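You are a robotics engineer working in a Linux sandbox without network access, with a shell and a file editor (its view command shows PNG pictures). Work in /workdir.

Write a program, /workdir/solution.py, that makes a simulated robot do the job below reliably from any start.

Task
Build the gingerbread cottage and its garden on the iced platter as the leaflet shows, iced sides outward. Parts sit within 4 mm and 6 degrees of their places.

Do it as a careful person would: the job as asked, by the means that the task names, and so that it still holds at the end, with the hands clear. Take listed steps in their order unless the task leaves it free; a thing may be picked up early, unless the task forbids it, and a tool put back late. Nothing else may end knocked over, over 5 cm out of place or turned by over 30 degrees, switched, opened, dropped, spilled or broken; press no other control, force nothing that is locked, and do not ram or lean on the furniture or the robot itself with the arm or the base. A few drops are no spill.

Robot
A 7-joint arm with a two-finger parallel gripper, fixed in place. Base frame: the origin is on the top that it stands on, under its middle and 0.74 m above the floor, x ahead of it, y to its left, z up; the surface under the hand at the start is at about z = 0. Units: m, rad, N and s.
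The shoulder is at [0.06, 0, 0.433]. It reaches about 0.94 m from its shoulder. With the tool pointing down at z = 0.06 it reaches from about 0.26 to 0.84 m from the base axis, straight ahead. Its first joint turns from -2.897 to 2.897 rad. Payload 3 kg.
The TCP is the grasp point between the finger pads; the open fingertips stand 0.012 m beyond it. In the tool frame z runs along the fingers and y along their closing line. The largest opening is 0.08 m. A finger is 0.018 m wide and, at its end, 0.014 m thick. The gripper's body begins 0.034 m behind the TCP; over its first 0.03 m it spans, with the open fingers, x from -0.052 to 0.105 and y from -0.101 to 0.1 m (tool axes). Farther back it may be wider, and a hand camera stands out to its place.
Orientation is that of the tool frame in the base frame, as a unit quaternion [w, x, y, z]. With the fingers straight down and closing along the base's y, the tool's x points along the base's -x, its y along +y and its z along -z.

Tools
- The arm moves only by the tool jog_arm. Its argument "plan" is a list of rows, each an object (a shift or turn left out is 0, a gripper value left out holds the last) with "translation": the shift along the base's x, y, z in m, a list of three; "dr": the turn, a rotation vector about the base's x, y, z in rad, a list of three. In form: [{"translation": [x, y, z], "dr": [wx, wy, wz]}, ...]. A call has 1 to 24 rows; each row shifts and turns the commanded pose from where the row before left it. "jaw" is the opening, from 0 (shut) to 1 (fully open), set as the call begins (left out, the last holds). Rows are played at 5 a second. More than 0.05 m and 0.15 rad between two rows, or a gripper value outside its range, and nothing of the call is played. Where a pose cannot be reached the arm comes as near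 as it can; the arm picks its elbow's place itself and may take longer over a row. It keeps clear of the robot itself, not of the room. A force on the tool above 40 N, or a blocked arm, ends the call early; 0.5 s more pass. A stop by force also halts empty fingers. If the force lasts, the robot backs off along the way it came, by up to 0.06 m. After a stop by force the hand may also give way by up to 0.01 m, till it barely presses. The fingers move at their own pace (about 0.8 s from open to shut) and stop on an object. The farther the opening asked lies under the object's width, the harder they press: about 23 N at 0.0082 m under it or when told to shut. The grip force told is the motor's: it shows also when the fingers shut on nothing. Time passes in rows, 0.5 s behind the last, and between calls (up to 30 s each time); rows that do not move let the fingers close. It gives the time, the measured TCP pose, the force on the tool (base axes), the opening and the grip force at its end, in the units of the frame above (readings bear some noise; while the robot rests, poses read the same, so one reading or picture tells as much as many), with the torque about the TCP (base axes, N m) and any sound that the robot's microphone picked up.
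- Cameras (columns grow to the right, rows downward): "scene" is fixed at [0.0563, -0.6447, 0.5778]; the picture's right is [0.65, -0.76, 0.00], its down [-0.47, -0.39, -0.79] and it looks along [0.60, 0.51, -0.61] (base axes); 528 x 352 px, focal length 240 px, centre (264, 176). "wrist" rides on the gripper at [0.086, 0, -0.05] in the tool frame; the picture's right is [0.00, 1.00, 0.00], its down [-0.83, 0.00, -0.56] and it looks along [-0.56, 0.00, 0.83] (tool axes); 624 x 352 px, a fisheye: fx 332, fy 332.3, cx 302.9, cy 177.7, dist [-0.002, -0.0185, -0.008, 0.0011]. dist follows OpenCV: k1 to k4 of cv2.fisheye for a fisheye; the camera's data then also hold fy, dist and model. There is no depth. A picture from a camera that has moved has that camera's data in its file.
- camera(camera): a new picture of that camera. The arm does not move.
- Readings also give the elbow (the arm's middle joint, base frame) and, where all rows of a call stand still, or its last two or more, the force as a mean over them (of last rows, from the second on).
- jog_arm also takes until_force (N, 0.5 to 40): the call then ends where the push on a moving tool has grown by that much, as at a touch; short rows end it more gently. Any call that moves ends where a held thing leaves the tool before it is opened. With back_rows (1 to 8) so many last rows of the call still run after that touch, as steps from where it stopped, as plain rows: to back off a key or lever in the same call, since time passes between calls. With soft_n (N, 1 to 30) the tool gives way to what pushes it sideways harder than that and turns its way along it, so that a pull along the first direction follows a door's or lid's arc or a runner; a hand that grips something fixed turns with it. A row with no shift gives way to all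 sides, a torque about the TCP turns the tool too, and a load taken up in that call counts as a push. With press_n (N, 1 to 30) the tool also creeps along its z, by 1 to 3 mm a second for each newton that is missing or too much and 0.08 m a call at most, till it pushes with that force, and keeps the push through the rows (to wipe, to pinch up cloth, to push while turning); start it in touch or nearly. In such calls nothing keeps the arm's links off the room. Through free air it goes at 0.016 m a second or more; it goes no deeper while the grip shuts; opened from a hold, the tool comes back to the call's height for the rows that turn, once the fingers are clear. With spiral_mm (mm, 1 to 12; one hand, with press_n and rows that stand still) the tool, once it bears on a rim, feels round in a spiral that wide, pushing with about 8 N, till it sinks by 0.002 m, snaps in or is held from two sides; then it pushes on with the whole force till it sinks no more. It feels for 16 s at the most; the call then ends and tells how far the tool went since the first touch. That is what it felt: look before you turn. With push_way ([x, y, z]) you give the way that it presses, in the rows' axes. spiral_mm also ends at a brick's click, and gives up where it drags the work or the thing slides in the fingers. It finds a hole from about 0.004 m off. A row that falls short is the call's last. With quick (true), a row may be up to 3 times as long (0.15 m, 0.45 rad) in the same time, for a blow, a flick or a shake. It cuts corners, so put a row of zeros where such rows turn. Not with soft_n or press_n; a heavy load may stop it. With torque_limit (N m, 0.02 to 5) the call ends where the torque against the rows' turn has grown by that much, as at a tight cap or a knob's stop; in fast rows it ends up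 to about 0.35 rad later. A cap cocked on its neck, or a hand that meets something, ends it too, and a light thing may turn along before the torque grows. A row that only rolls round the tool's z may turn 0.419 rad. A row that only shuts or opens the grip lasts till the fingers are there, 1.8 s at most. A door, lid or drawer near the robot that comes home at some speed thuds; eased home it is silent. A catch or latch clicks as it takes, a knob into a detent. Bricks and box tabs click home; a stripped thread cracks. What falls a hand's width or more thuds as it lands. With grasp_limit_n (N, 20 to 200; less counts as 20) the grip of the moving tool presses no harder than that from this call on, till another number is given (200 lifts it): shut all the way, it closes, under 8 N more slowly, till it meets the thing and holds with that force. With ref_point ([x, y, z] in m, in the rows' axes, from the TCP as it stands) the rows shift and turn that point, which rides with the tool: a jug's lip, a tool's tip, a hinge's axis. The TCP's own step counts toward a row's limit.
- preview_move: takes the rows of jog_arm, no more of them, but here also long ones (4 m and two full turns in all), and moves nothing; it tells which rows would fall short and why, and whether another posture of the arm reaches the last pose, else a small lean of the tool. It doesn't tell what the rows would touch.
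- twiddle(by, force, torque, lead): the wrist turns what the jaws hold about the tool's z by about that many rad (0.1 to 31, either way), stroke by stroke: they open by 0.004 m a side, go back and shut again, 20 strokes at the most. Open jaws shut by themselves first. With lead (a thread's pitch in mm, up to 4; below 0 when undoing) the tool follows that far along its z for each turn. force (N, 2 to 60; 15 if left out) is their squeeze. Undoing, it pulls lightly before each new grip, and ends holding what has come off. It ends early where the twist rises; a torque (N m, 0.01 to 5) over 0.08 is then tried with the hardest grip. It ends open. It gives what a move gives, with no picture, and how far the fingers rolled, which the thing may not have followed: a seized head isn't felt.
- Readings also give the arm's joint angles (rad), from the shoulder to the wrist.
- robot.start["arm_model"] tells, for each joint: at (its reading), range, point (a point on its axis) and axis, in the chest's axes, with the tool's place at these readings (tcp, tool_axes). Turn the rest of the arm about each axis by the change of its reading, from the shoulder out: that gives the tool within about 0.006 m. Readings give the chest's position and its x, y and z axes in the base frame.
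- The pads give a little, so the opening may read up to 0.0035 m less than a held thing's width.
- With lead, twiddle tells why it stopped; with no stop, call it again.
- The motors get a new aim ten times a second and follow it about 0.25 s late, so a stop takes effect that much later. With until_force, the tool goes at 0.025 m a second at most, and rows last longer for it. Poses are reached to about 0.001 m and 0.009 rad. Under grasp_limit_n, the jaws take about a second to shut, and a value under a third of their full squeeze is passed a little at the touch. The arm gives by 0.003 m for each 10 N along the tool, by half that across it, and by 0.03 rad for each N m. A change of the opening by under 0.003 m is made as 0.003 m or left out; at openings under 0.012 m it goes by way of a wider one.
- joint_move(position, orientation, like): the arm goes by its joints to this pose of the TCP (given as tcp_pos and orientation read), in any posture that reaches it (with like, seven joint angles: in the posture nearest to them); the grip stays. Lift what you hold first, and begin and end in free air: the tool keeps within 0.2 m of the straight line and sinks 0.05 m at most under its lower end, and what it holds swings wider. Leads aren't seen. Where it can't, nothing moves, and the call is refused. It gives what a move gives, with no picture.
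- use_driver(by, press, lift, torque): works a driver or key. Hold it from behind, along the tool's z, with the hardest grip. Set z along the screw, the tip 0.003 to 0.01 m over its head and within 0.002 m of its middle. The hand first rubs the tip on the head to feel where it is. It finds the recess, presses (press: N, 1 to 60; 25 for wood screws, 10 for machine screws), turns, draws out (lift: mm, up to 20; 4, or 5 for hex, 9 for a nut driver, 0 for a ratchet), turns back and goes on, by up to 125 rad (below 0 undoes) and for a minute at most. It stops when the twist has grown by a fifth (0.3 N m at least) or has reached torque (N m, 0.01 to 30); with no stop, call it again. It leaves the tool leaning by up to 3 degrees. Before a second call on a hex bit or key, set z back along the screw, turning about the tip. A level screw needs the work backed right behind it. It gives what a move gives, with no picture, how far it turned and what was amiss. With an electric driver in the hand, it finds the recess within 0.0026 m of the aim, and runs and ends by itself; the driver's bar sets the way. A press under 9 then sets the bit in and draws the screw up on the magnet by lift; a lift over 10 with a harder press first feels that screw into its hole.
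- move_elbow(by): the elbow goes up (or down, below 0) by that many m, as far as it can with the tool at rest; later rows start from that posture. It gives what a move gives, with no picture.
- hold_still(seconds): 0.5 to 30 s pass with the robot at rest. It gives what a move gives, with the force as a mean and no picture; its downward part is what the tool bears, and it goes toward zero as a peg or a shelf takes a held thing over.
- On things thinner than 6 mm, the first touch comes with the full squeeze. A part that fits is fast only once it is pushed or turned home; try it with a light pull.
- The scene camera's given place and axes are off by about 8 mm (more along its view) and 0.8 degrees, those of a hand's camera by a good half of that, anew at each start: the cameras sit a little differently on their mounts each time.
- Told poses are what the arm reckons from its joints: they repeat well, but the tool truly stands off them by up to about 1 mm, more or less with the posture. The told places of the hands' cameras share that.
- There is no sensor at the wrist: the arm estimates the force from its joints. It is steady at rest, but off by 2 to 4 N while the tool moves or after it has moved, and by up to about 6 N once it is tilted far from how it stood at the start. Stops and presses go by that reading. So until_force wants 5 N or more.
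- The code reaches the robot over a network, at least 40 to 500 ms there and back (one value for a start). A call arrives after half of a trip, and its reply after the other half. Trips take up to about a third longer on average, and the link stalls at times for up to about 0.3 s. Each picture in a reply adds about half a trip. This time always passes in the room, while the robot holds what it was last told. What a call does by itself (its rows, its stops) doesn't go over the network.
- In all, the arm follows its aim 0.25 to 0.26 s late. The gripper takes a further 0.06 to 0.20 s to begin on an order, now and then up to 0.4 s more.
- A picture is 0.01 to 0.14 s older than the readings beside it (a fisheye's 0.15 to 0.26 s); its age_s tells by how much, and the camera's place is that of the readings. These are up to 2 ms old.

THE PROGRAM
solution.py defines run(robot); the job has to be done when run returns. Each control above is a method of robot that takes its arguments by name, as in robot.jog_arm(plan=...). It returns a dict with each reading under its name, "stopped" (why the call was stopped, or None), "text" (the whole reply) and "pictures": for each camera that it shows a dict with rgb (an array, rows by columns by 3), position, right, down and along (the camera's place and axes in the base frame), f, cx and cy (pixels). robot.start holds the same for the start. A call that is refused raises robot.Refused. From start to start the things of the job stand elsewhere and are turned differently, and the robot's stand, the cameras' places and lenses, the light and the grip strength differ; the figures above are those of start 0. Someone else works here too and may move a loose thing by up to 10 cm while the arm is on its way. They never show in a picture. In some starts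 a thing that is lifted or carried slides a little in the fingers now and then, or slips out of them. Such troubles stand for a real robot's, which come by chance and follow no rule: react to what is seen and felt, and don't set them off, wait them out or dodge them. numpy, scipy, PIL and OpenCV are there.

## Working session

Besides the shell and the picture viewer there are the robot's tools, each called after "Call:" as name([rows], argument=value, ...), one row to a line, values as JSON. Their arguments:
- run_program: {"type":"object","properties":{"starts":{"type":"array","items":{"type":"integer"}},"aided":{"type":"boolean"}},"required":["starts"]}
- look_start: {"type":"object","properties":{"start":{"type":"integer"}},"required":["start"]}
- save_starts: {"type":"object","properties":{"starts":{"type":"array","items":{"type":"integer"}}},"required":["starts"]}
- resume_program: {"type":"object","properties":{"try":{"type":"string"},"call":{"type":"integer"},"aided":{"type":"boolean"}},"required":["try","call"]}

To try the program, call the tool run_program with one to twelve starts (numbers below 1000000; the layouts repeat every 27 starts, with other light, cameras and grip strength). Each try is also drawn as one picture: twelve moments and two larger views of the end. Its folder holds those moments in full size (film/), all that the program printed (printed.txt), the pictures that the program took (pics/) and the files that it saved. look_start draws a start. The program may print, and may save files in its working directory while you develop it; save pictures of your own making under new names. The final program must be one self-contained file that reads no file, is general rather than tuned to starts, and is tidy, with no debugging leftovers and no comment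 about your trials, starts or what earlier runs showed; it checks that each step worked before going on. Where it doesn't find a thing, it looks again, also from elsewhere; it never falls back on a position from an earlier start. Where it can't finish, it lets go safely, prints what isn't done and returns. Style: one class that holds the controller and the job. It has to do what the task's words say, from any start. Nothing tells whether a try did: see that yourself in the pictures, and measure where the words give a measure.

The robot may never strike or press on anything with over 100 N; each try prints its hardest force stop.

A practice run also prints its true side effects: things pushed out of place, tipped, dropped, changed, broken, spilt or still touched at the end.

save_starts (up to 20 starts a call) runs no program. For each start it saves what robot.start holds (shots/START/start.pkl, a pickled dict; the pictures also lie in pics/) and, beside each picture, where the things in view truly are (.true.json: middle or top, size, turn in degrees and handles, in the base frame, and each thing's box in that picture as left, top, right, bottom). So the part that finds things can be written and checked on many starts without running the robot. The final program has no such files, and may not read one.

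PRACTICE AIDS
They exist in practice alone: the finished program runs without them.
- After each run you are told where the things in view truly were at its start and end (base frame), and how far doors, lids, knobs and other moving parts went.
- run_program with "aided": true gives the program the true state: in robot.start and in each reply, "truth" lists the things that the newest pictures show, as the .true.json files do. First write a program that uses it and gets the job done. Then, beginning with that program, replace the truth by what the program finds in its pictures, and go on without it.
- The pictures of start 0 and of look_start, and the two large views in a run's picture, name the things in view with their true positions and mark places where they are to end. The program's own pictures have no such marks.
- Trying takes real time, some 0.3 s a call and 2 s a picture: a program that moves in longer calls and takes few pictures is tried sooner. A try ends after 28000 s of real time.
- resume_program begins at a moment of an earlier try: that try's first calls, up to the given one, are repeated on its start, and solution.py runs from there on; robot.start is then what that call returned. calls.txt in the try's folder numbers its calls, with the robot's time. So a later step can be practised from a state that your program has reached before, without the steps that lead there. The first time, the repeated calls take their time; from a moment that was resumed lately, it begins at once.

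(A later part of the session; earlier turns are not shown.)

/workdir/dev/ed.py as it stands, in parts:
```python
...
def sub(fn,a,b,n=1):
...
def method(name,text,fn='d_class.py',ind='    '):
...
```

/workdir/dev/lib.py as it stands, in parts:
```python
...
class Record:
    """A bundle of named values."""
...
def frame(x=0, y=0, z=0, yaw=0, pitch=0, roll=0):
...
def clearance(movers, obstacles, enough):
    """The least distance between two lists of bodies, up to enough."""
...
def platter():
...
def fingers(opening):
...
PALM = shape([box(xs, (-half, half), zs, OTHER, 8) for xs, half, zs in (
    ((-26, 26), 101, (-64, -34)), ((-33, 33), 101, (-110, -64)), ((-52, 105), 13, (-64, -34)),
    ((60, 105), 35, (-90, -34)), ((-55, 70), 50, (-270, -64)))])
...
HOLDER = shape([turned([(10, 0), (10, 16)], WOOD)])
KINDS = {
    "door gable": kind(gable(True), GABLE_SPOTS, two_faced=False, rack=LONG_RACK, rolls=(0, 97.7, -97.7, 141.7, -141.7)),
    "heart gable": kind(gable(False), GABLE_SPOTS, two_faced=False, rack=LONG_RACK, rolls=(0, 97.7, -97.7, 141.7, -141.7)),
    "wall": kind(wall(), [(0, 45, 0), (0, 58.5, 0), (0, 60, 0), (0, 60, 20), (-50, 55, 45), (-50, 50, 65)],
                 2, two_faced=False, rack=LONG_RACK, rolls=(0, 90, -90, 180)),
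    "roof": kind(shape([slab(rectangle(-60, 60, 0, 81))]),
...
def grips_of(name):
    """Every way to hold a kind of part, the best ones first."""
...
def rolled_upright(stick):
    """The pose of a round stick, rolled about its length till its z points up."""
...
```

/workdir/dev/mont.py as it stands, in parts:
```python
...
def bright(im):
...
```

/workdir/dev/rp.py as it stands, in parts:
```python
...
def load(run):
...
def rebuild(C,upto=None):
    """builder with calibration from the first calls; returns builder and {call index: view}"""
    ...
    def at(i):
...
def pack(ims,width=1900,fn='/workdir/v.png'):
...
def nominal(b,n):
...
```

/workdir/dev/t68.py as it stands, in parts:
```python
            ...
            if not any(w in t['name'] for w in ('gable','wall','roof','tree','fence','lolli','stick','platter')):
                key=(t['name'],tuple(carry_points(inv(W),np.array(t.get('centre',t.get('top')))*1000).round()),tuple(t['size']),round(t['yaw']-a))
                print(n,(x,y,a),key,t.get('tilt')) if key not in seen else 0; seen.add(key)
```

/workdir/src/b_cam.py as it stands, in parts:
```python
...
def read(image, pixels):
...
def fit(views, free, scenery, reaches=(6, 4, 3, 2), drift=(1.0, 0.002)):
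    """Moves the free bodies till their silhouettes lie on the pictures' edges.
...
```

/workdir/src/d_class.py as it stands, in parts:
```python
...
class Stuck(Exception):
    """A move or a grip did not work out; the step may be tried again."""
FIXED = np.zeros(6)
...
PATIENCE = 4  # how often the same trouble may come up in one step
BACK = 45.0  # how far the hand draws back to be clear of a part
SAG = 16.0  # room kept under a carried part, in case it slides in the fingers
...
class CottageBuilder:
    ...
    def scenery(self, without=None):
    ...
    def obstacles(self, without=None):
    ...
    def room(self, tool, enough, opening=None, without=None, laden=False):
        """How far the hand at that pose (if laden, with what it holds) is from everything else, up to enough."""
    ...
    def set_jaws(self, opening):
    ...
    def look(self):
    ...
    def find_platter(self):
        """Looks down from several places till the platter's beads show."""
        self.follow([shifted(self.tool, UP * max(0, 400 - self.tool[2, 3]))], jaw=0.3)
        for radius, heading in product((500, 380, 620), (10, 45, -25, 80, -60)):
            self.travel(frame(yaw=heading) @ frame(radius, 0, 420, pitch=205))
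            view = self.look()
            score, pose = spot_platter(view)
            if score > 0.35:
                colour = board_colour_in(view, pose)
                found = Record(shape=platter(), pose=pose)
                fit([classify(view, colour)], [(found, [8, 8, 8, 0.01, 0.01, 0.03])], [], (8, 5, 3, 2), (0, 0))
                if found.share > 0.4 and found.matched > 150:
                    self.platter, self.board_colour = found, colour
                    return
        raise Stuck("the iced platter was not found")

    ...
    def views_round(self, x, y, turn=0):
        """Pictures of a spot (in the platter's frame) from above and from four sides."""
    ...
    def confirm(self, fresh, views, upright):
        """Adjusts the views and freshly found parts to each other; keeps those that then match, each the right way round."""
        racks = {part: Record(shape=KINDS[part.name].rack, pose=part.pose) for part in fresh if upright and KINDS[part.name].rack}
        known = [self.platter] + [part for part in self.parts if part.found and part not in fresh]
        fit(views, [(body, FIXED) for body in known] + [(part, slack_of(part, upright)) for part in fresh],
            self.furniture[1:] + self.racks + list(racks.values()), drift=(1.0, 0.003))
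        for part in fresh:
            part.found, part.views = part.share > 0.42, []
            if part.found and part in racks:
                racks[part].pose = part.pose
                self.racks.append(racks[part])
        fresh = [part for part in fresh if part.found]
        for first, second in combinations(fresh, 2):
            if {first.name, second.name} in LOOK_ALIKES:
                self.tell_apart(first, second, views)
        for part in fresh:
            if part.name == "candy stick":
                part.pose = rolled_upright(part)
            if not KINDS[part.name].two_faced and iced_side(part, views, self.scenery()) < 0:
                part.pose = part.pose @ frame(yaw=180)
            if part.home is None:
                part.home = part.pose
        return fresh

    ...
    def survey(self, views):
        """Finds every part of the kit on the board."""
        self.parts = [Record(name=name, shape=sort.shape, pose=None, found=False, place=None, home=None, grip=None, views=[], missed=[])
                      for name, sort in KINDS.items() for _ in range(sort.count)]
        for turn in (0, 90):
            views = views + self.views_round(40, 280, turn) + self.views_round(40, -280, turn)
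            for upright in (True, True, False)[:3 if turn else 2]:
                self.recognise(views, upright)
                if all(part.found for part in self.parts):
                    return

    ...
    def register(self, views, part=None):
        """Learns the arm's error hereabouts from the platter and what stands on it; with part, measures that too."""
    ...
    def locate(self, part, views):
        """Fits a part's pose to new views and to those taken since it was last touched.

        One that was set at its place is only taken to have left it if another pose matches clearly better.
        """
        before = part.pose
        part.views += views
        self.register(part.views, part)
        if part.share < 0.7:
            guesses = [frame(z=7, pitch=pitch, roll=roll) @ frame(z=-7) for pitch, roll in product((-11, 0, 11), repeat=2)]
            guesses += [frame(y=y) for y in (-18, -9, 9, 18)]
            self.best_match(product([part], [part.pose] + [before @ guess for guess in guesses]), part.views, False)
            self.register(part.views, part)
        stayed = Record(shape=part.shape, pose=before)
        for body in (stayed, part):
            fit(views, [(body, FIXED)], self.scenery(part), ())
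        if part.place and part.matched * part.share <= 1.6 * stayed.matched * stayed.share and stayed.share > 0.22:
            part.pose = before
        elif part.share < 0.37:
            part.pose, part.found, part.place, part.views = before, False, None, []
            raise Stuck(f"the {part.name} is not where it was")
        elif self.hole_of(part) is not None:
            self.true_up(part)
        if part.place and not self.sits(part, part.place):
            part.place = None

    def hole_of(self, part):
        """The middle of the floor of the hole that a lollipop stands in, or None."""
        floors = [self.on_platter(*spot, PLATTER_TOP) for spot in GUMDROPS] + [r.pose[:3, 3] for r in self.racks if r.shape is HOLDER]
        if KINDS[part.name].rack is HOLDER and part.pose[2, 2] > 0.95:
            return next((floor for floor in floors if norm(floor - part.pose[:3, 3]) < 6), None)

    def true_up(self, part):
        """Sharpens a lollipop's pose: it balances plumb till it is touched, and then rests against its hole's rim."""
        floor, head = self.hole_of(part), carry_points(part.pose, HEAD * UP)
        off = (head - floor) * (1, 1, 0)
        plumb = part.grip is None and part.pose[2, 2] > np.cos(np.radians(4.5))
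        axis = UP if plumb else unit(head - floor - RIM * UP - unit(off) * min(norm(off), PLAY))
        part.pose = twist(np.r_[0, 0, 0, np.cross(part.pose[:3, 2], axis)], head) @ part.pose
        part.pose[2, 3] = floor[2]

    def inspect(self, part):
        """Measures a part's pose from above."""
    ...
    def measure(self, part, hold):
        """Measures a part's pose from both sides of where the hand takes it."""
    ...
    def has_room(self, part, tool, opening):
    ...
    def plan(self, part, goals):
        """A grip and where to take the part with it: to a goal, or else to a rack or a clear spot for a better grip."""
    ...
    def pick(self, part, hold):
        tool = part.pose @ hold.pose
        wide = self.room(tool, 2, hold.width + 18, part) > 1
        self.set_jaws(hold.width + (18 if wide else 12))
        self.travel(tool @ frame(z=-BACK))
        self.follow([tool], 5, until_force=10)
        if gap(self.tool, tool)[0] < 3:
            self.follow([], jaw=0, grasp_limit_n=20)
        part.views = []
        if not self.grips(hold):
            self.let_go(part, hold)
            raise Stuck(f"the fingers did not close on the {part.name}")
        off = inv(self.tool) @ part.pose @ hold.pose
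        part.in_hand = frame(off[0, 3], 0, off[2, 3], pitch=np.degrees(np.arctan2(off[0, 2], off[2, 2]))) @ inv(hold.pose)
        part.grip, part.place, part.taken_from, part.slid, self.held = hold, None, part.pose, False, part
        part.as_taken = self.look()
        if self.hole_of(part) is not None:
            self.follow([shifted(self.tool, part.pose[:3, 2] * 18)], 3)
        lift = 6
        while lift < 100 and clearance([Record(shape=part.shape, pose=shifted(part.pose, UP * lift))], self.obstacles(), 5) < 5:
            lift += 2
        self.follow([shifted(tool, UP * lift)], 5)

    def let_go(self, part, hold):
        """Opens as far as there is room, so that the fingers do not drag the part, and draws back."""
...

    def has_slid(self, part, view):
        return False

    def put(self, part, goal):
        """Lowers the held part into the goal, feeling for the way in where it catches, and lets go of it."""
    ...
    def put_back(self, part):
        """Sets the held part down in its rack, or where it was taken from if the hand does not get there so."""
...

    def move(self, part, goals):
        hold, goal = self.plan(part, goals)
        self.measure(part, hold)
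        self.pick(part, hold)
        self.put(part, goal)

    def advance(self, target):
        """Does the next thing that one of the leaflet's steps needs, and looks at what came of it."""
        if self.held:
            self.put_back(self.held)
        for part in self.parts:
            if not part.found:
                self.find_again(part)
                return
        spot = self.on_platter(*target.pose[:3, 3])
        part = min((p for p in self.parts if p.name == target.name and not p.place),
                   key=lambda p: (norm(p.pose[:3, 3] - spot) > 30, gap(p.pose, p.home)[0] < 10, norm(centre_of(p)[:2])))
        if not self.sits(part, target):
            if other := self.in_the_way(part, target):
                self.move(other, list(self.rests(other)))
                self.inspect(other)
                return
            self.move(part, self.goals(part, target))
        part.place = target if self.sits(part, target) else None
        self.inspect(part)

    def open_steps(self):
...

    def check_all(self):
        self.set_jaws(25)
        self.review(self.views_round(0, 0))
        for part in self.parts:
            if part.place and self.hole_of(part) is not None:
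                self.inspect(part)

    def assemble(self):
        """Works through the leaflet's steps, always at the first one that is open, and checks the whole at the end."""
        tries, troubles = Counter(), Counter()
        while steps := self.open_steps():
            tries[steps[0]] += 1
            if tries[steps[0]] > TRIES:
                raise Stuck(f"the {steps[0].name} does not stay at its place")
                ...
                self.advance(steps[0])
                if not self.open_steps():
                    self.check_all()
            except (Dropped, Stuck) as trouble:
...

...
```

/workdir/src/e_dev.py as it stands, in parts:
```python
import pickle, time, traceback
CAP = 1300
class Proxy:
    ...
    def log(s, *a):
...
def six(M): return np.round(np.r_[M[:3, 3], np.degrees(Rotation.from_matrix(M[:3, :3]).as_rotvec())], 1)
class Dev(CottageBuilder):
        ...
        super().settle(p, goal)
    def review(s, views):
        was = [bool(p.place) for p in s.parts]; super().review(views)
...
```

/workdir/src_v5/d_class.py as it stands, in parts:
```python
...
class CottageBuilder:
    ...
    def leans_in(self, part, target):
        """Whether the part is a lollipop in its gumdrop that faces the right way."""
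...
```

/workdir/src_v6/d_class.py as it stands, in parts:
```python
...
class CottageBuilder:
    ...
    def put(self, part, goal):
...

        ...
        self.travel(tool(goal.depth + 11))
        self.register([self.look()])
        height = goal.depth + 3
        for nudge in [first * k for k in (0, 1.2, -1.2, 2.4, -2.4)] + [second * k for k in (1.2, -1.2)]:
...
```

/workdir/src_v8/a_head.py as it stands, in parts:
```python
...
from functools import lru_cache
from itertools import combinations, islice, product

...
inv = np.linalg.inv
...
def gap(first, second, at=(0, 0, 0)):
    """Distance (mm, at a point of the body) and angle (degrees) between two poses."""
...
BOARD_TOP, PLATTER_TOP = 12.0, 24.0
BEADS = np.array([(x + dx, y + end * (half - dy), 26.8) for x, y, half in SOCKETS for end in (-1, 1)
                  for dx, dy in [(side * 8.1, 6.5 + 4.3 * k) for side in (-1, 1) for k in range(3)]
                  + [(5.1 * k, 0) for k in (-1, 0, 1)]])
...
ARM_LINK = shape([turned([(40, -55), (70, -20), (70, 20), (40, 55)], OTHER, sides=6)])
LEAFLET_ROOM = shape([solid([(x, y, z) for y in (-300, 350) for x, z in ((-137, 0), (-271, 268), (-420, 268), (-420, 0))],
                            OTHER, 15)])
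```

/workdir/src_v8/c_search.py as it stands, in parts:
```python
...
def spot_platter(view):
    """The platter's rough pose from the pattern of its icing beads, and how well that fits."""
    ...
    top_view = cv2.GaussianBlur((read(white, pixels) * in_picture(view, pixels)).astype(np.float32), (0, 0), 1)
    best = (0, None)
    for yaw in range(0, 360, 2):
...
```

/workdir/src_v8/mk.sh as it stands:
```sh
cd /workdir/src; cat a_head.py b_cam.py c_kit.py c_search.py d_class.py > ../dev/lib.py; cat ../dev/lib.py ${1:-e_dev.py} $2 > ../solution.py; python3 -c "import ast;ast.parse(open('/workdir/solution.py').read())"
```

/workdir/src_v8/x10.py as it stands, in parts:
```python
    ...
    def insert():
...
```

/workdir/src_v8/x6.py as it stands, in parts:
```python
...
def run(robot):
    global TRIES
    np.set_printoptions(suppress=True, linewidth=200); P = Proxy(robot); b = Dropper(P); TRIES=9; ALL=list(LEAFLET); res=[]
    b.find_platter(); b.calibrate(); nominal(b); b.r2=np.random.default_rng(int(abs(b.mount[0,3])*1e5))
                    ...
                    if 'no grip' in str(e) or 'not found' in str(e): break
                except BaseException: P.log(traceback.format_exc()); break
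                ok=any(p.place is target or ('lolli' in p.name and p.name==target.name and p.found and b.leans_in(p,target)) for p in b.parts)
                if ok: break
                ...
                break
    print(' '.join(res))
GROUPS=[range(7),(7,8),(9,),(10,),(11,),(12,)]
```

```bash
cd /workdir/dev; sed -i "s/tuple(t\['size'\]),round(t\['yaw'\]-a))/tuple(t.get('size',())),round(t.get('yaw',0)-a))/" t68.py; python3 t68.py | sed 's/np.float64//g' | grep -v board | cut -c1-150| head -50; python3 -c "
from rp import *
import cv2
ims=[bright(cv2.imread(glob.glob(f'/workdir/shots/{n}/**/*scene.png',recursive=True)[0])[:,:,::-1]) for n in (0,1,2,4,9,22)]
pack(ims,1600)"
```

```text
0 (520, 235, 0) ('gingerbread cottage leaflet', ((-269.0), (-17.0), (133.0)), (0.42, 0.193, 0.265), 85) 0
1 (420, 335, 0) ('gingerbread cottage leaflet', ((-264.0), (112.0), (133.0)), (0.42, 0.193, 0.265), 89) 0
10 (520, 235, 0) ('yellow t-shirt', ((-478.0), (160.0), (32.0)), (), 0) None
10 (520, 235, 0) ('gingerbread cottage leaflet', ((-259.0), (-14.0), (133.0)), (0.42, 0.193, 0.265), 89) 0
10 (520, 235, 0) ('folded green t-shirt', ((-465.0), (485.0), (31.0)), (0.189, 0.229, 0.021), -89) 0
11 (520, 185, 0) ('gingerbread cottage leaflet', ((-276.0), (47.0), (133.0)), (0.42, 0.193, 0.265), 92) 0
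12 (498.5, -95.5, -45) ('gingerbread cottage leaflet', ((-272.0), (44.0), (133.0)), (0.42, 0.193, 0.265), 90) 0
13 (520, 185, 0) ('gingerbread cottage leaflet', ((-256.0), (-13.0), (133.0)), (0.42, 0.193, 0.265), 94) 0
15 (520, 185, 0) ('gingerbread cottage leaflet', ((-249.0), (128.0), (133.0)), (0.42, 0.193, 0.265), 87) 0
17 (520, 235, 0) ('gingerbread cottage leaflet', ((-249.0), (-2.0), (133.0)), (0.42, 0.193, 0.265), 87) 0
18 (520, 235, 0) ('gingerbread cottage leaflet', ((-263.0), (-16.0), (133.0)), (0.42, 0.193, 0.265), 90) 0
19 (520, 185, 0) ('gingerbread cottage leaflet', ((-254.0), (-73.0), (133.0)), (0.42, 0.193, 0.265), 89) 0
2 (520, 185, 0) ('gingerbread cottage leaflet', ((-268.0), (-35.0), (133.0)), (0.42, 0.193, 0.265), 93) 0
20 (520, 185, 0) ('gingerbread cottage leaflet', ((-280.0), (33.0), (133.0)), (0.42, 0.193, 0.265), 92) 0
21 (520, 185, 0) ('gingerbread cottage leaflet', ((-255.0), (41.0), (133.0)), (0.42, 0.193, 0.265), 95) 0
22 (470, 235, 0) ('gingerbread cottage leaflet', ((-248.0), (14.0), (133.0)), (0.42, 0.193, 0.265), 92) 0
23 (470, 235, 0) ('gingerbread cottage leaflet', ((-248.0), (20.0), (133.0)), (0.42, 0.193, 0.265), 93) 0
24 (520, 235, 0) ('gingerbread cottage leaflet', ((-270.0), (4.0), (133.0)), (0.42, 0.193, 0.265), 94) 0
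26 (520, 185, 0) ('gingerbread cottage leaflet', ((-276.0), (42.0), (133.0)), (0.42, 0.193, 0.265), 89) 0
3 (520, 185, 0) ('gingerbread cottage leaflet', ((-243.0), (66.0), (133.0)), (0.42, 0.193, 0.265), 90) 0
31 (498.5, -95.5, -45) ('gingerbread cottage leaflet', ((-263.0), (29.0), (133.0)), (0.42, 0.193, 0.265), 90) 0
32 (498.5, -95.5, -45) ('gingerbread cottage leaflet', ((-248.0), (37.0), (133.0)), (0.42, 0.193, 0.265), 92) 0
32 (498.5, -95.5, -45) ('yellow t-shirt', ((-478.0), (161.0), (32.0)), (), 45) None
33 (498.5, -95.5, -45) ('gingerbread cottage leaflet', ((-269.0), (48.0), (133.0)), (0.42, 0.193, 0.265), 89) 0
34 (420, 335, 0) ('gingerbread cottage leaflet', ((-275.0), (66.0), (133.0)), (0.42, 0.193, 0.265), 87) 0
35 (520, 185, 0) ('gingerbread cottage leaflet', ((-267.0), (10.0), (133.0)), (0.42, 0.193, 0.265), 86) 0
36 (470, 285, 0) ('gingerbread cottage leaflet', ((-245.0), (-62.0), (133.0)), (0.42, 0.193, 0.265), 91) 0
37 (520, 235, 0) ('gingerbread cottage leaflet', ((-259.0), (-13.0), (133.0)), (0.42, 0.193, 0.265), 89) 0
8 (520, 185, 0) ('gingerbread cottage leaflet', ((-268.0), (10.0), (133.0)), (0.42, 0.193, 0.265), 86) 0
```

View /workdir/v.png

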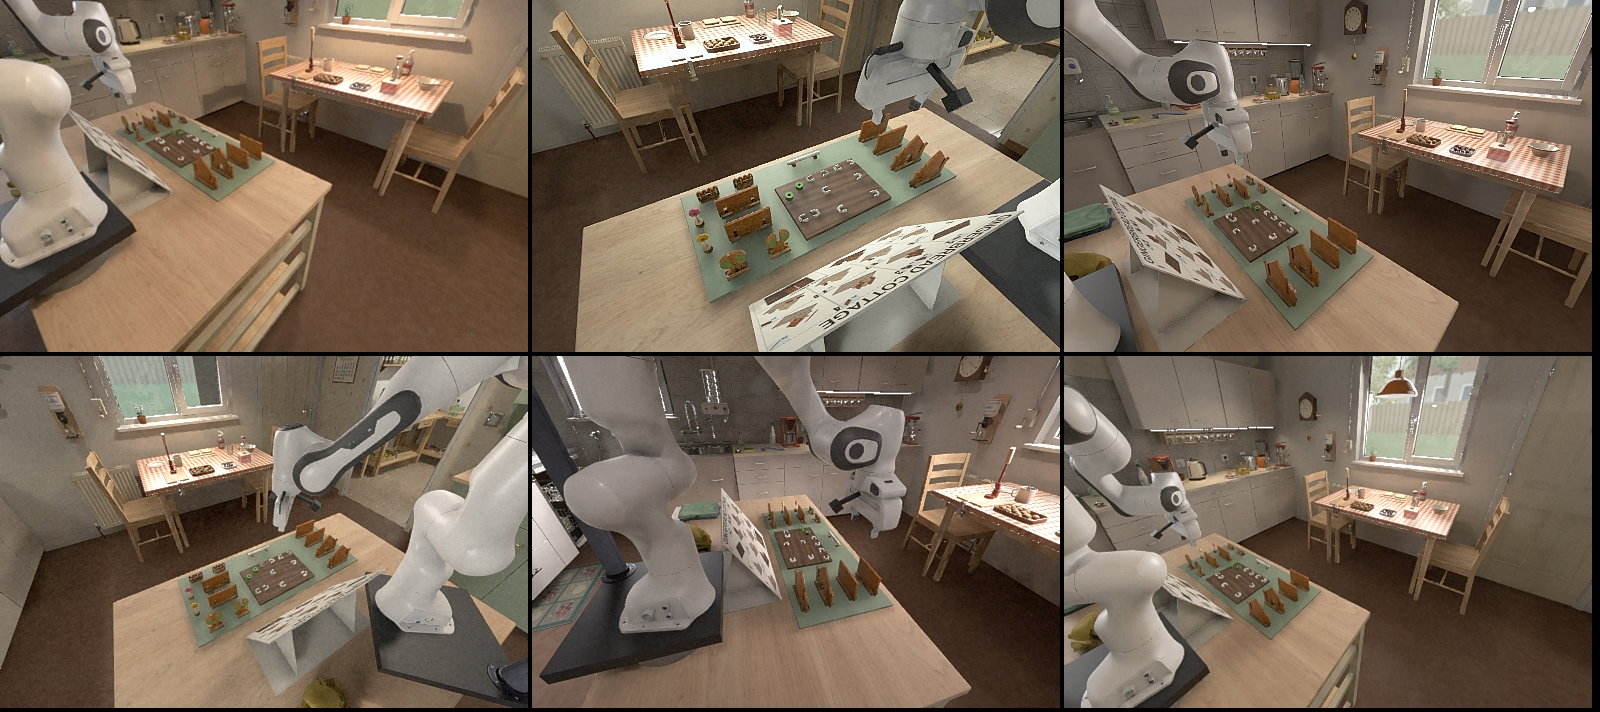

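```bash
cd /workdir/dev; cat > t69.py <<'E'
import sys
from rp import *
C=load('037_start204'); b=rebuild(C); del C; W=b.platter.pose; L0=b.leaflet.pose.copy()
D=pickle.load(open('drops_1.pkl','rb'))+pickle.load(open('drops_2.pkl','rb'))
for n in map(int,sys.argv[1].split(',')):
    k,M,share,sp=D[n]; nominal(b,k); p=b.parts[k]; p.pose=W@M; b.opening=20; b.held=None
    if 'stick' in p.name: p.pose=rolled_upright(p)
    G=[h for h in grips_of(p.name) if (p.pose@h.pose)[2,2]<-.3]; res=Counter(); obs=b.obstacles(p)
    names={id(o):getattr(o,'name','')+('' if o in b.parts else '-rack') for o in obs}; names.update({id(b.platter):'platter',id(b.furniture[1]):'board',id(b.furniture[2]):'table',id(b.leaflet):'leaflet'})
    for o in b.parts: names[id(o)]=o.name+('*' if o.place else '')
    for h in G:
        T=p.pose@h.pose; blk=set()
        for back in (0,15,30,45):
            mv=[Record(shape=fingers(round(min(80,h.width+9))),pose=T@frame(z=-back)),Record(shape=PALM,pose=T@frame(z=-back))]
            for o in obs:
                if id(o) in blk: continue
                c=clearance(mv,[o],2)
                if c<=(-.5 if back==0 else .5):
                    if o is b.leaflet and c>-16: blk.add('leaf16')
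                    else: blk.add(id(o))
            if blk&{id(x) for x in b.furniture+b.racks}: break
        else:
            if len(blk)<3: res['+'.join(sorted(names.get(x,'leaf16') for x in blk))]+=1
    print(n,p.name,len(G),dict(res.most_common(5)),flush=True)
E
(OMP_NUM_THREADS=1 python3 t69.py 8,11,12,40,56,57,122,132,137,162,164,165,170,171,206,207,216,247,253 > a.txt &  OMP_NUM_THREADS=1 python3 t69.py 256,259,280,285,289,290,291,294,296,320,324,332,335,404,417,480,496,498 > b.txt; wait); cat a.txt b.txt | cut -c1-200
```

```text
8 door gable 376 {'heart gable+leaflet': 86, 'leaflet': 22, 'heart gable': 20, 'heart gable+roof': 7, 'heart gable+leaf16': 2}
11 door gable 90 {}
12 door gable 374 {'heart gable+leaflet': 137, 'leaflet': 43, 'heart gable': 21, 'heart gable+roof': 6, 'heart gable+leaf16': 1}
40 wall 530 {'wall': 32, 'forked tree+wall': 11, 'wall+yellow lollipop': 4}
56 wall 822 {'forked tree+wall': 12, 'wall': 12, 'arched tree+forked tree': 5, 'forked tree': 3}
57 wall 530 {}
122 candy stick 158 {'roof*': 1}
132 candy stick 154 {}
137 candy stick 154 {}
162 arched tree 835 {'forked tree*+leaflet': 153, 'leaflet': 97, 'leaflet+roof*': 3}
164 arched tree 779 {'forked tree*': 77, 'forked tree*+roof*': 11}
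165 arched tree 807 {}
170 arched tree 662 {'leaflet': 128, 'forked tree*+leaflet': 48, 'forked tree*+leaf16': 8}
171 arched tree 662 {'forked tree*+leaflet': 145, 'leaflet': 27, 'forked tree*+leaf16': 6, 'forked tree*': 2}
206 fence 652 {}
207 fence 652 {'roof*': 8, 'door gable*+roof*': 5}
216 fence 652 {'roof*+roof*': 2, 'roof*+wall*': 1, 'fence*+roof*': 1, 'roof*': 1}
247 pink lollipop 734 {}
253 pink lollipop 770 {'arched tree*+forked tree*': 6}
256 pink lollipop 728 {'forked tree*': 3, 'arched tree*+forked tree*': 2, 'forked tree*+yellow lollipop*': 1}
259 pink lollipop 586 {'': 4}
280 heart gable 92 {'door gable*': 39, 'leaflet': 12, 'leaf16': 10, 'door gable*+leaf16': 4, 'door gable*+roof': 4}
285 heart gable 92 {'leaflet': 42, 'door gable*+leaf16': 6, 'leaf16': 4}
289 heart gable 92 {'leaflet': 32, 'door gable*': 24, 'door gable*+leaflet': 12, 'door gable*+leaf16': 4, 'leaf16': 3}
290 heart gable 92 {'leaflet': 34, 'door gable*': 11, 'door gable*+leaf16': 5, 'leaf16': 4}
291 heart gable 92 {'leaflet': 42, 'door gable*': 20, 'door gable*+leaf16': 4, 'door gable*+leaflet': 2}
294 heart gable 92 {'leaflet': 20, 'leaf16': 6, 'door gable*+leaf16': 3, 'door gable*': 2}
296 heart gable 92 {'door gable*+leaf16': 24, 'leaflet': 22, 'door gable*': 20, 'leaf16': 4, '': 2}
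320 wall 716 {}
324 wall 784 {}
332 wall 816 {}
335 wall 530 {'forked tree+leaflet': 163, 'leaflet': 85, 'heart gable*+leaflet': 17, 'heart gable*+leaf16': 10, 'forked tree+leaf16': 6}
404 forked tree 759 {'leaflet': 127, 'leaf16': 8, 'leaflet+roof*': 2}
417 forked tree 652 {'leaflet+roof*': 17, 'leaflet': 15, 'leaf16': 3, 'heart gable*+leaf16': 1}
480 yellow lollipop 728 {'arched tree*+forked tree*': 7}
496 yellow lollipop 734 {}
498 yellow lollipop 770 {'pink lollipop': 6}
```

```bash
cd /workdir; cat > /tmp/e2.py <<'E'
import sys; sys.path.insert(0,'/workdir/dev')
from ed import *
D='d_class.py'
sub('a_head.py',"((-137, 0), (-271, 268), (-420, 268), (-420, 0))","((-150, 0), (-284, 268), (-420, 268), (-420, 0))")
sub(D,"part.found, part.views = part.share > 0.42, []","part.found, part.views = part.share > 0.42, [] if upright else list(views)")
sub(D,"""        self.parts = [Record(name=name, shape=sort.shape, pose=None, found=False, place=None, home=None, grip=None, views=[], missed=[])
""","""        self.parts = [Record(name=name, shape=sort.shape, pose=None, found=False, place=None, home=None, gripped=0, views=[], missed=[])
""")
sub(D,"plumb = part.grip is None and","plumb = not part.gripped and")
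method('review','''
    def track_platter(self, views):
        """Follows the platter, with what stands on it, where it has been pushed."""
        guesses = [Record(shape=self.platter.shape, pose=self.platter.pose)]
        for guess in guesses:
            fit(views, [(guess, [8, 8, 0, 0, 0, 0.03])], self.scenery()[1:], (12, 8, 5, 3, 2), (0, 0))
            if guess.share < 0.4 and len(guesses) == 1:
                guesses.append(Record(shape=guess.shape, pose=max(map(spot_platter, views), key=lambda found: found[0])[1]))
            elif guess.share >= 0.4 and guess.matched > 150 and gap(guess.pose, self.platter.pose, BEADS)[0] > 2 * len(BEADS) ** 0.5:
                push = guess.pose @ inv(self.platter.pose)
                for body in [self.platter] + [part for part in self.parts if part.place]:
                    body.pose = push @ body.pose

    def review(self, views):
        """Holds all known parts against the views, and looks closer at those that do not match."""
        self.track_platter(views)
        known = [part for part in self.parts if part.found]
        fit(views, [(body, FIXED) for body in [self.platter] + known], self.furniture[1:] + self.racks, (5, 3, 2))
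        for part in [part for part in known if part.expected > 100 and part.share < 0.3]:
            with suppress(Stuck):
                self.inspect(part)
''')
sub(D,"""        part.views += views
""","""        for other in self.parts:
            other.views = other.views + views if other is part else []
""")
sub(D,"for pitch, roll in product((-11, 0, 11), repeat=2)]","for pitch, roll in product((-19, -10, 0, 10, 19), (-11, 0, 11))]")
sub(D,"        elif part.share < 0.37:","        elif part.share < (0.37 if part.pose[2, 2] > 0.9 else 0.5):")
sub(D,"if KINDS[part.name].rack is HOLDER and part.pose[2, 2] > 0.95:","if KINDS[part.name].rack is HOLDER and part.pose[2, 2] > 0.9:")
sub(D,"""        wide = self.room(tool, 2, hold.width + 18, part) > 1
        self.set_jaws(hold.width + (18 if wide else 12))
""","""        self.set_jaws(hold.width + next((extra for extra in (18, 12) if self.has_room(part, tool, hold.width + extra)), 9))
""")
sub(D,"""            self.let_go(part, hold)
            raise Stuck(f"the fingers did not close on the {part.name}")""","""            self.let_go(part, hold)
            part.found, part.place = False, None
            raise Stuck(f"the fingers did not close on the {part.name}")""")
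sub(D,"        part.as_taken = self.look()\n","        part.gripped += 1\n")
method('has_slid','')
sub(D,"""                view = self.look()
                part.slid = self.has_slid(part, view)
                if part.slid:
                    break
                self.register([view])
""","""                self.register([self.look()])
""")
method('move','''
    def move(self, part, goals):
        hold, goal = self.plan(part, goals)
        planned = part.pose
        self.measure(part, hold)
        if gap(planned @ hold.pose, part.pose @ hold.pose)[0] > 5:
            raise Stuck(f"the {part.name} has shifted")
        part.missed.append(hold)
        self.pick(part, hold)
        self.put(part, goal)
        part.missed = []
''')
sub(D,"""            self.put_back(self.held)
        for part in self.parts:""","""            self.put_back(self.held)
            self.review(self.views_round(0, 0))
            return
        for part in self.parts:""")
sub(D,"""        while steps := self.open_steps():
""","""        while steps := self.next_steps():
""")
sub(D,"""                if not self.open_steps():
                    self.check_all()""","""                if not self.next_steps():
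                    self.check_all()""")
sub(D,"""    def check_all(self):""","""    def next_steps(self):
        \"\"\"The open steps, but for a lollipop that leans in its gumdrop and would break if it were gripped yet again.\"\"\"
        spared = [part.name for part in self.parts if part.found and part is not self.held and part.gripped >= GRIPS
                  and (floor := self.hole_of(part)) is not None and floor[2] > PLATTER_TOP - 5]
        return [target for target in self.open_steps() if target.name not in spared]

    def check_all(self):""")
sub('c_search.py',"BACK = 45.0","GRIPS = 4  # how many grips a lollipop bears\nBACK = 45.0")
sub('x0.py',"grip=None,","gripped=0,"); 
s=open('/workdir/dev/rp.py').read().replace("grip=None,","gripped=0,"); open('/workdir/dev/rp.py','w').write(s)
E
python3 /tmp/e2.py; sh src/mk.sh; grep -n "def gap" -A4 src/a_head.py; grep -n "part.grip\b" src/d_class.py | cut -c1-120
```

```text
64:def gap(first, second, at=(0, 0, 0)):
65-    """Distance (mm, at a point of the body) and angle (degrees) between two poses."""
66-    return (norm(carry_points(first, at) - carry_points(second, at)),
67-            np.degrees(norm(turn_between(first, second))))
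68-
626:        part.grip, part.place, part.taken_from, part.slid, self.held = hold, None, part.pose, False, part
646:        first, second = (np.cross(goal.way, across), across)[::1 if part.grip.by_faces else -1]
679:        self.let_go(part, part.grip)
698:        home = next((pose for pose in homes if self.can_hold(part, part.grip, place(part.name, pose, 0))), part.take
702:        self.let_go(part, part.grip)Traceback (most recent call last):
  File "/tmp/e2.py", line 86, in <module>
    sub('c_search.py',"BACK = 45.0","GRIPS = 4  # how many grips a lollipop bears\nBACK = 45.0")
    ~~~^^^^^^^^^^^^^^^^^^^^^^^^^^^^^^^^^^^^^^^^^^^^^^^^^^^^^^^^^^^^^^^^^^^^^^^^^^^^^^^^^^^^^^^^^
  File "/workdir/dev/ed.py", line 3, in sub
    s=open('/workdir/src/'+fn).read(); assert s.count(a)>=1 and (n==0 or s.count(a)==n),(s.count(a),a); open('/workdir/src/'+fn,'w').write(s.replace(a,b))
                                              ^^^^^^^^^^^^^^^^^^^^^^^^^^^^^^^^^^^^^^^^^
AssertionError: (0, 'BACK = 45.0')
```

```bash
cd /workdir; cat > /tmp/e3.py <<'E'
import sys; sys.path.insert(0,'/workdir/dev')
from ed import *
D='d_class.py'
sub(D,"BACK = 45.0","GRIPS = 4  # how many grips a lollipop bears\nBACK = 45.0")
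sub('x0.py',"grip=None,","gripped=0,"); 
s=open('/workdir/dev/rp.py').read().replace("grip=None,","gripped=0,"); open('/workdir/dev/rp.py','w').write(s)
method('track_platter','''
    def track_platter(self, views):
        """Follows the platter, with what stands on it, where it has been pushed."""
        for afresh in (False, True):
            pose = max(map(spot_platter, views), key=lambda found: found[0])[1] if afresh else self.platter.pose
            seen = Record(shape=self.platter.shape, pose=pose)
            fit(views, [(seen, [8, 8, 0, 0, 0, 0.03])], self.scenery()[1:], (12, 8, 5, 3, 2), (0, 0))
            if seen.share > 0.45 or seen.expected < 400:
                break
        if seen.share > 0.45 and seen.matched > 200 and max(gap(seen.pose, self.platter.pose, bead)[0] for bead in BEADS) > 2:
            push = seen.pose @ inv(self.platter.pose)
            for body in [self.platter] + [part for part in self.parts if part.place]:
                body.pose = push @ body.pose
''')
sub('e_dev.py',"    def review(s, views):","""    def track_platter(s, views):
        P = s.platter.pose; super().track_platter(views)
        if P is not s.platter.pose: s.robot.log('PLATTER MOVED', six(inv(P) @ s.platter.pose))
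    def review(s, views):""")
E
python3 /tmp/e3.py; sh src/mk.sh; cd dev; cat > t70.py <<'E'
from rp import *
C=load('037_start200'); b=rebuild(C); W=b.platter.pose; b.opening=25
for lo,hi in ((515,532),(533,550),(596,612),(640,655),(745,761),(762,776)):
    for off in (frame(),frame(8,-5,0,2),frame(60,40,0,15)):
        b.platter.pose=W@off; nominal(b,13)
        V=[b.at(i) for i in b.cams if lo<i<=hi][:5]; t=time.time(); b.track_platter(V); print(lo,six(off)[[0,1,5]],six(inv(W)@b.platter.pose),round(time.time()-t,1))
E
OMP_NUM_THREADS=1 python3 t70.py
```

```text
515 [0. 0. 0.] [-0. -0. -0.  0. -0.  0.] 0.4
515 [ 8. -5.  2.] [ 0.  -0.1 -0.   0.  -0.  -0.1] 0.4
515 [60. 40. 15.] [ 0.  -0.1 -0.   0.   0.  -0.1] 3.2
533 [0. 0. 0.] [-0. -0. -0.  0. -0.  0.] 0.5
533 [ 8. -5.  2.] [-0.2 -0.4 -0.  -0.   0.  -0. ] 0.5
533 [60. 40. 15.] [60. 40. -0. -0.  0. 15.] 3.3
596 [0. 0. 0.] [-2.6 -0.7  0.  -0.  -0.   1. ] 0.5
596 [ 8. -5.  2.] [-2.8 -0.6  0.  -0.  -0.   0.9] 0.5
596 [60. 40. 15.] [60. 40. -0. -0.  0. 15.] 3.3
640 [0. 0. 0.] [-2.3 -0.3 -0.   0.  -0.   1. ] 0.5
640 [ 8. -5.  2.] [-2.4 -0.2 -0.   0.   0.   0.9] 0.5
640 [60. 40. 15.] [60. 40. -0. -0.  0. 15.] 3.6
745 [0. 0. 0.] [-2.7 -0.6  0.   0.  -0.   1. ] 0.4
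745 [ 8. -5.  2.] [-2.9 -0.5 -0.   0.  -0.   0.9] 0.5
745 [60. 40. 15.] [-3.2 -0.5 -0.   0.   0.   0.8] 3.3
762 [0. 0. 0.] [-2.4 -0.7 -0.   0.   0.   1. ] 0.5
762 [ 8. -5.  2.] [-2.6 -0.6  0.   0.  -0.   1. ] 0.5
762 [60. 40. 15.] [60. 40. -0. -0.  0. 15.] 3.3
```

```bash
cd /workdir; cat > /tmp/e4.py <<'E'
import sys; sys.path.insert(0,'/workdir/dev')
from ed import *
D='d_class.py'
sub(D,"""        for afresh in (False, True):
            pose = max(map(spot_platter, views), key=lambda found: found[0])[1] if afresh else self.platter.pose
""","""        for pose in chain([self.platter.pose], (spot_platter(view)[1] for view in views)):
""")
sub('a_head.py',"import combinations,","import chain, combinations,")
sub('c_search.py',"best = (0, None)","best = (-1, None)")
sub('x6.py',"('lolli' in p.name and p.name==target.name and p.found and b.leans_in(p,target))","('lolli' in p.name and p.name==target.name and p.found and p is not b.held and b.hole_of(p) is not None and b.hole_of(p)[2]>19)")
sub('x6.py',"TRIES=9;","TRIES=11;")
sub('x6.py',"    print(' '.join(res))","    print(' '.join(res)); P.log('end')")
sub('x6.py',"                except BaseException: P.log(traceback.format_exc()); break","                except SystemExit: print(' '.join(res),'CAP'); return\n                except BaseException: P.log(traceback.format_exc()); break")
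sub('e_dev.py',"> 3300:","> 4500:")
sub('e_dev.py',"CAP = 1300","CAP = 1500")
E
python3 /tmp/e4.py; sh src/mk.sh; cd dev; OMP_NUM_THREADS=1 python3 t70.py | grep "60. 40. 15.\] "; cd ..; cat src/x0.py src/x6.py > src/xx.py; sh src/mk.sh e_dev.py xx.py; pgrep -af cover.py
```

```text
515 [60. 40. 15.] [ 0.  -0.1 -0.   0.   0.  -0.1] 1.0
533 [60. 40. 15.] [60. 40. -0. -0.  0. 15.] 3.4
596 [60. 40. 15.] [60. 40. -0. -0.  0. 15.] 3.4
640 [60. 40. 15.] [60. 40. -0. -0.  0. 15.] 3.7
745 [60. 40. 15.] [-3.2 -0.5 -0.   0.   0.   0.8] 1.5
762 [60. 40. 15.] [60. 40. -0. -0.  0. 15.] 3.5
```

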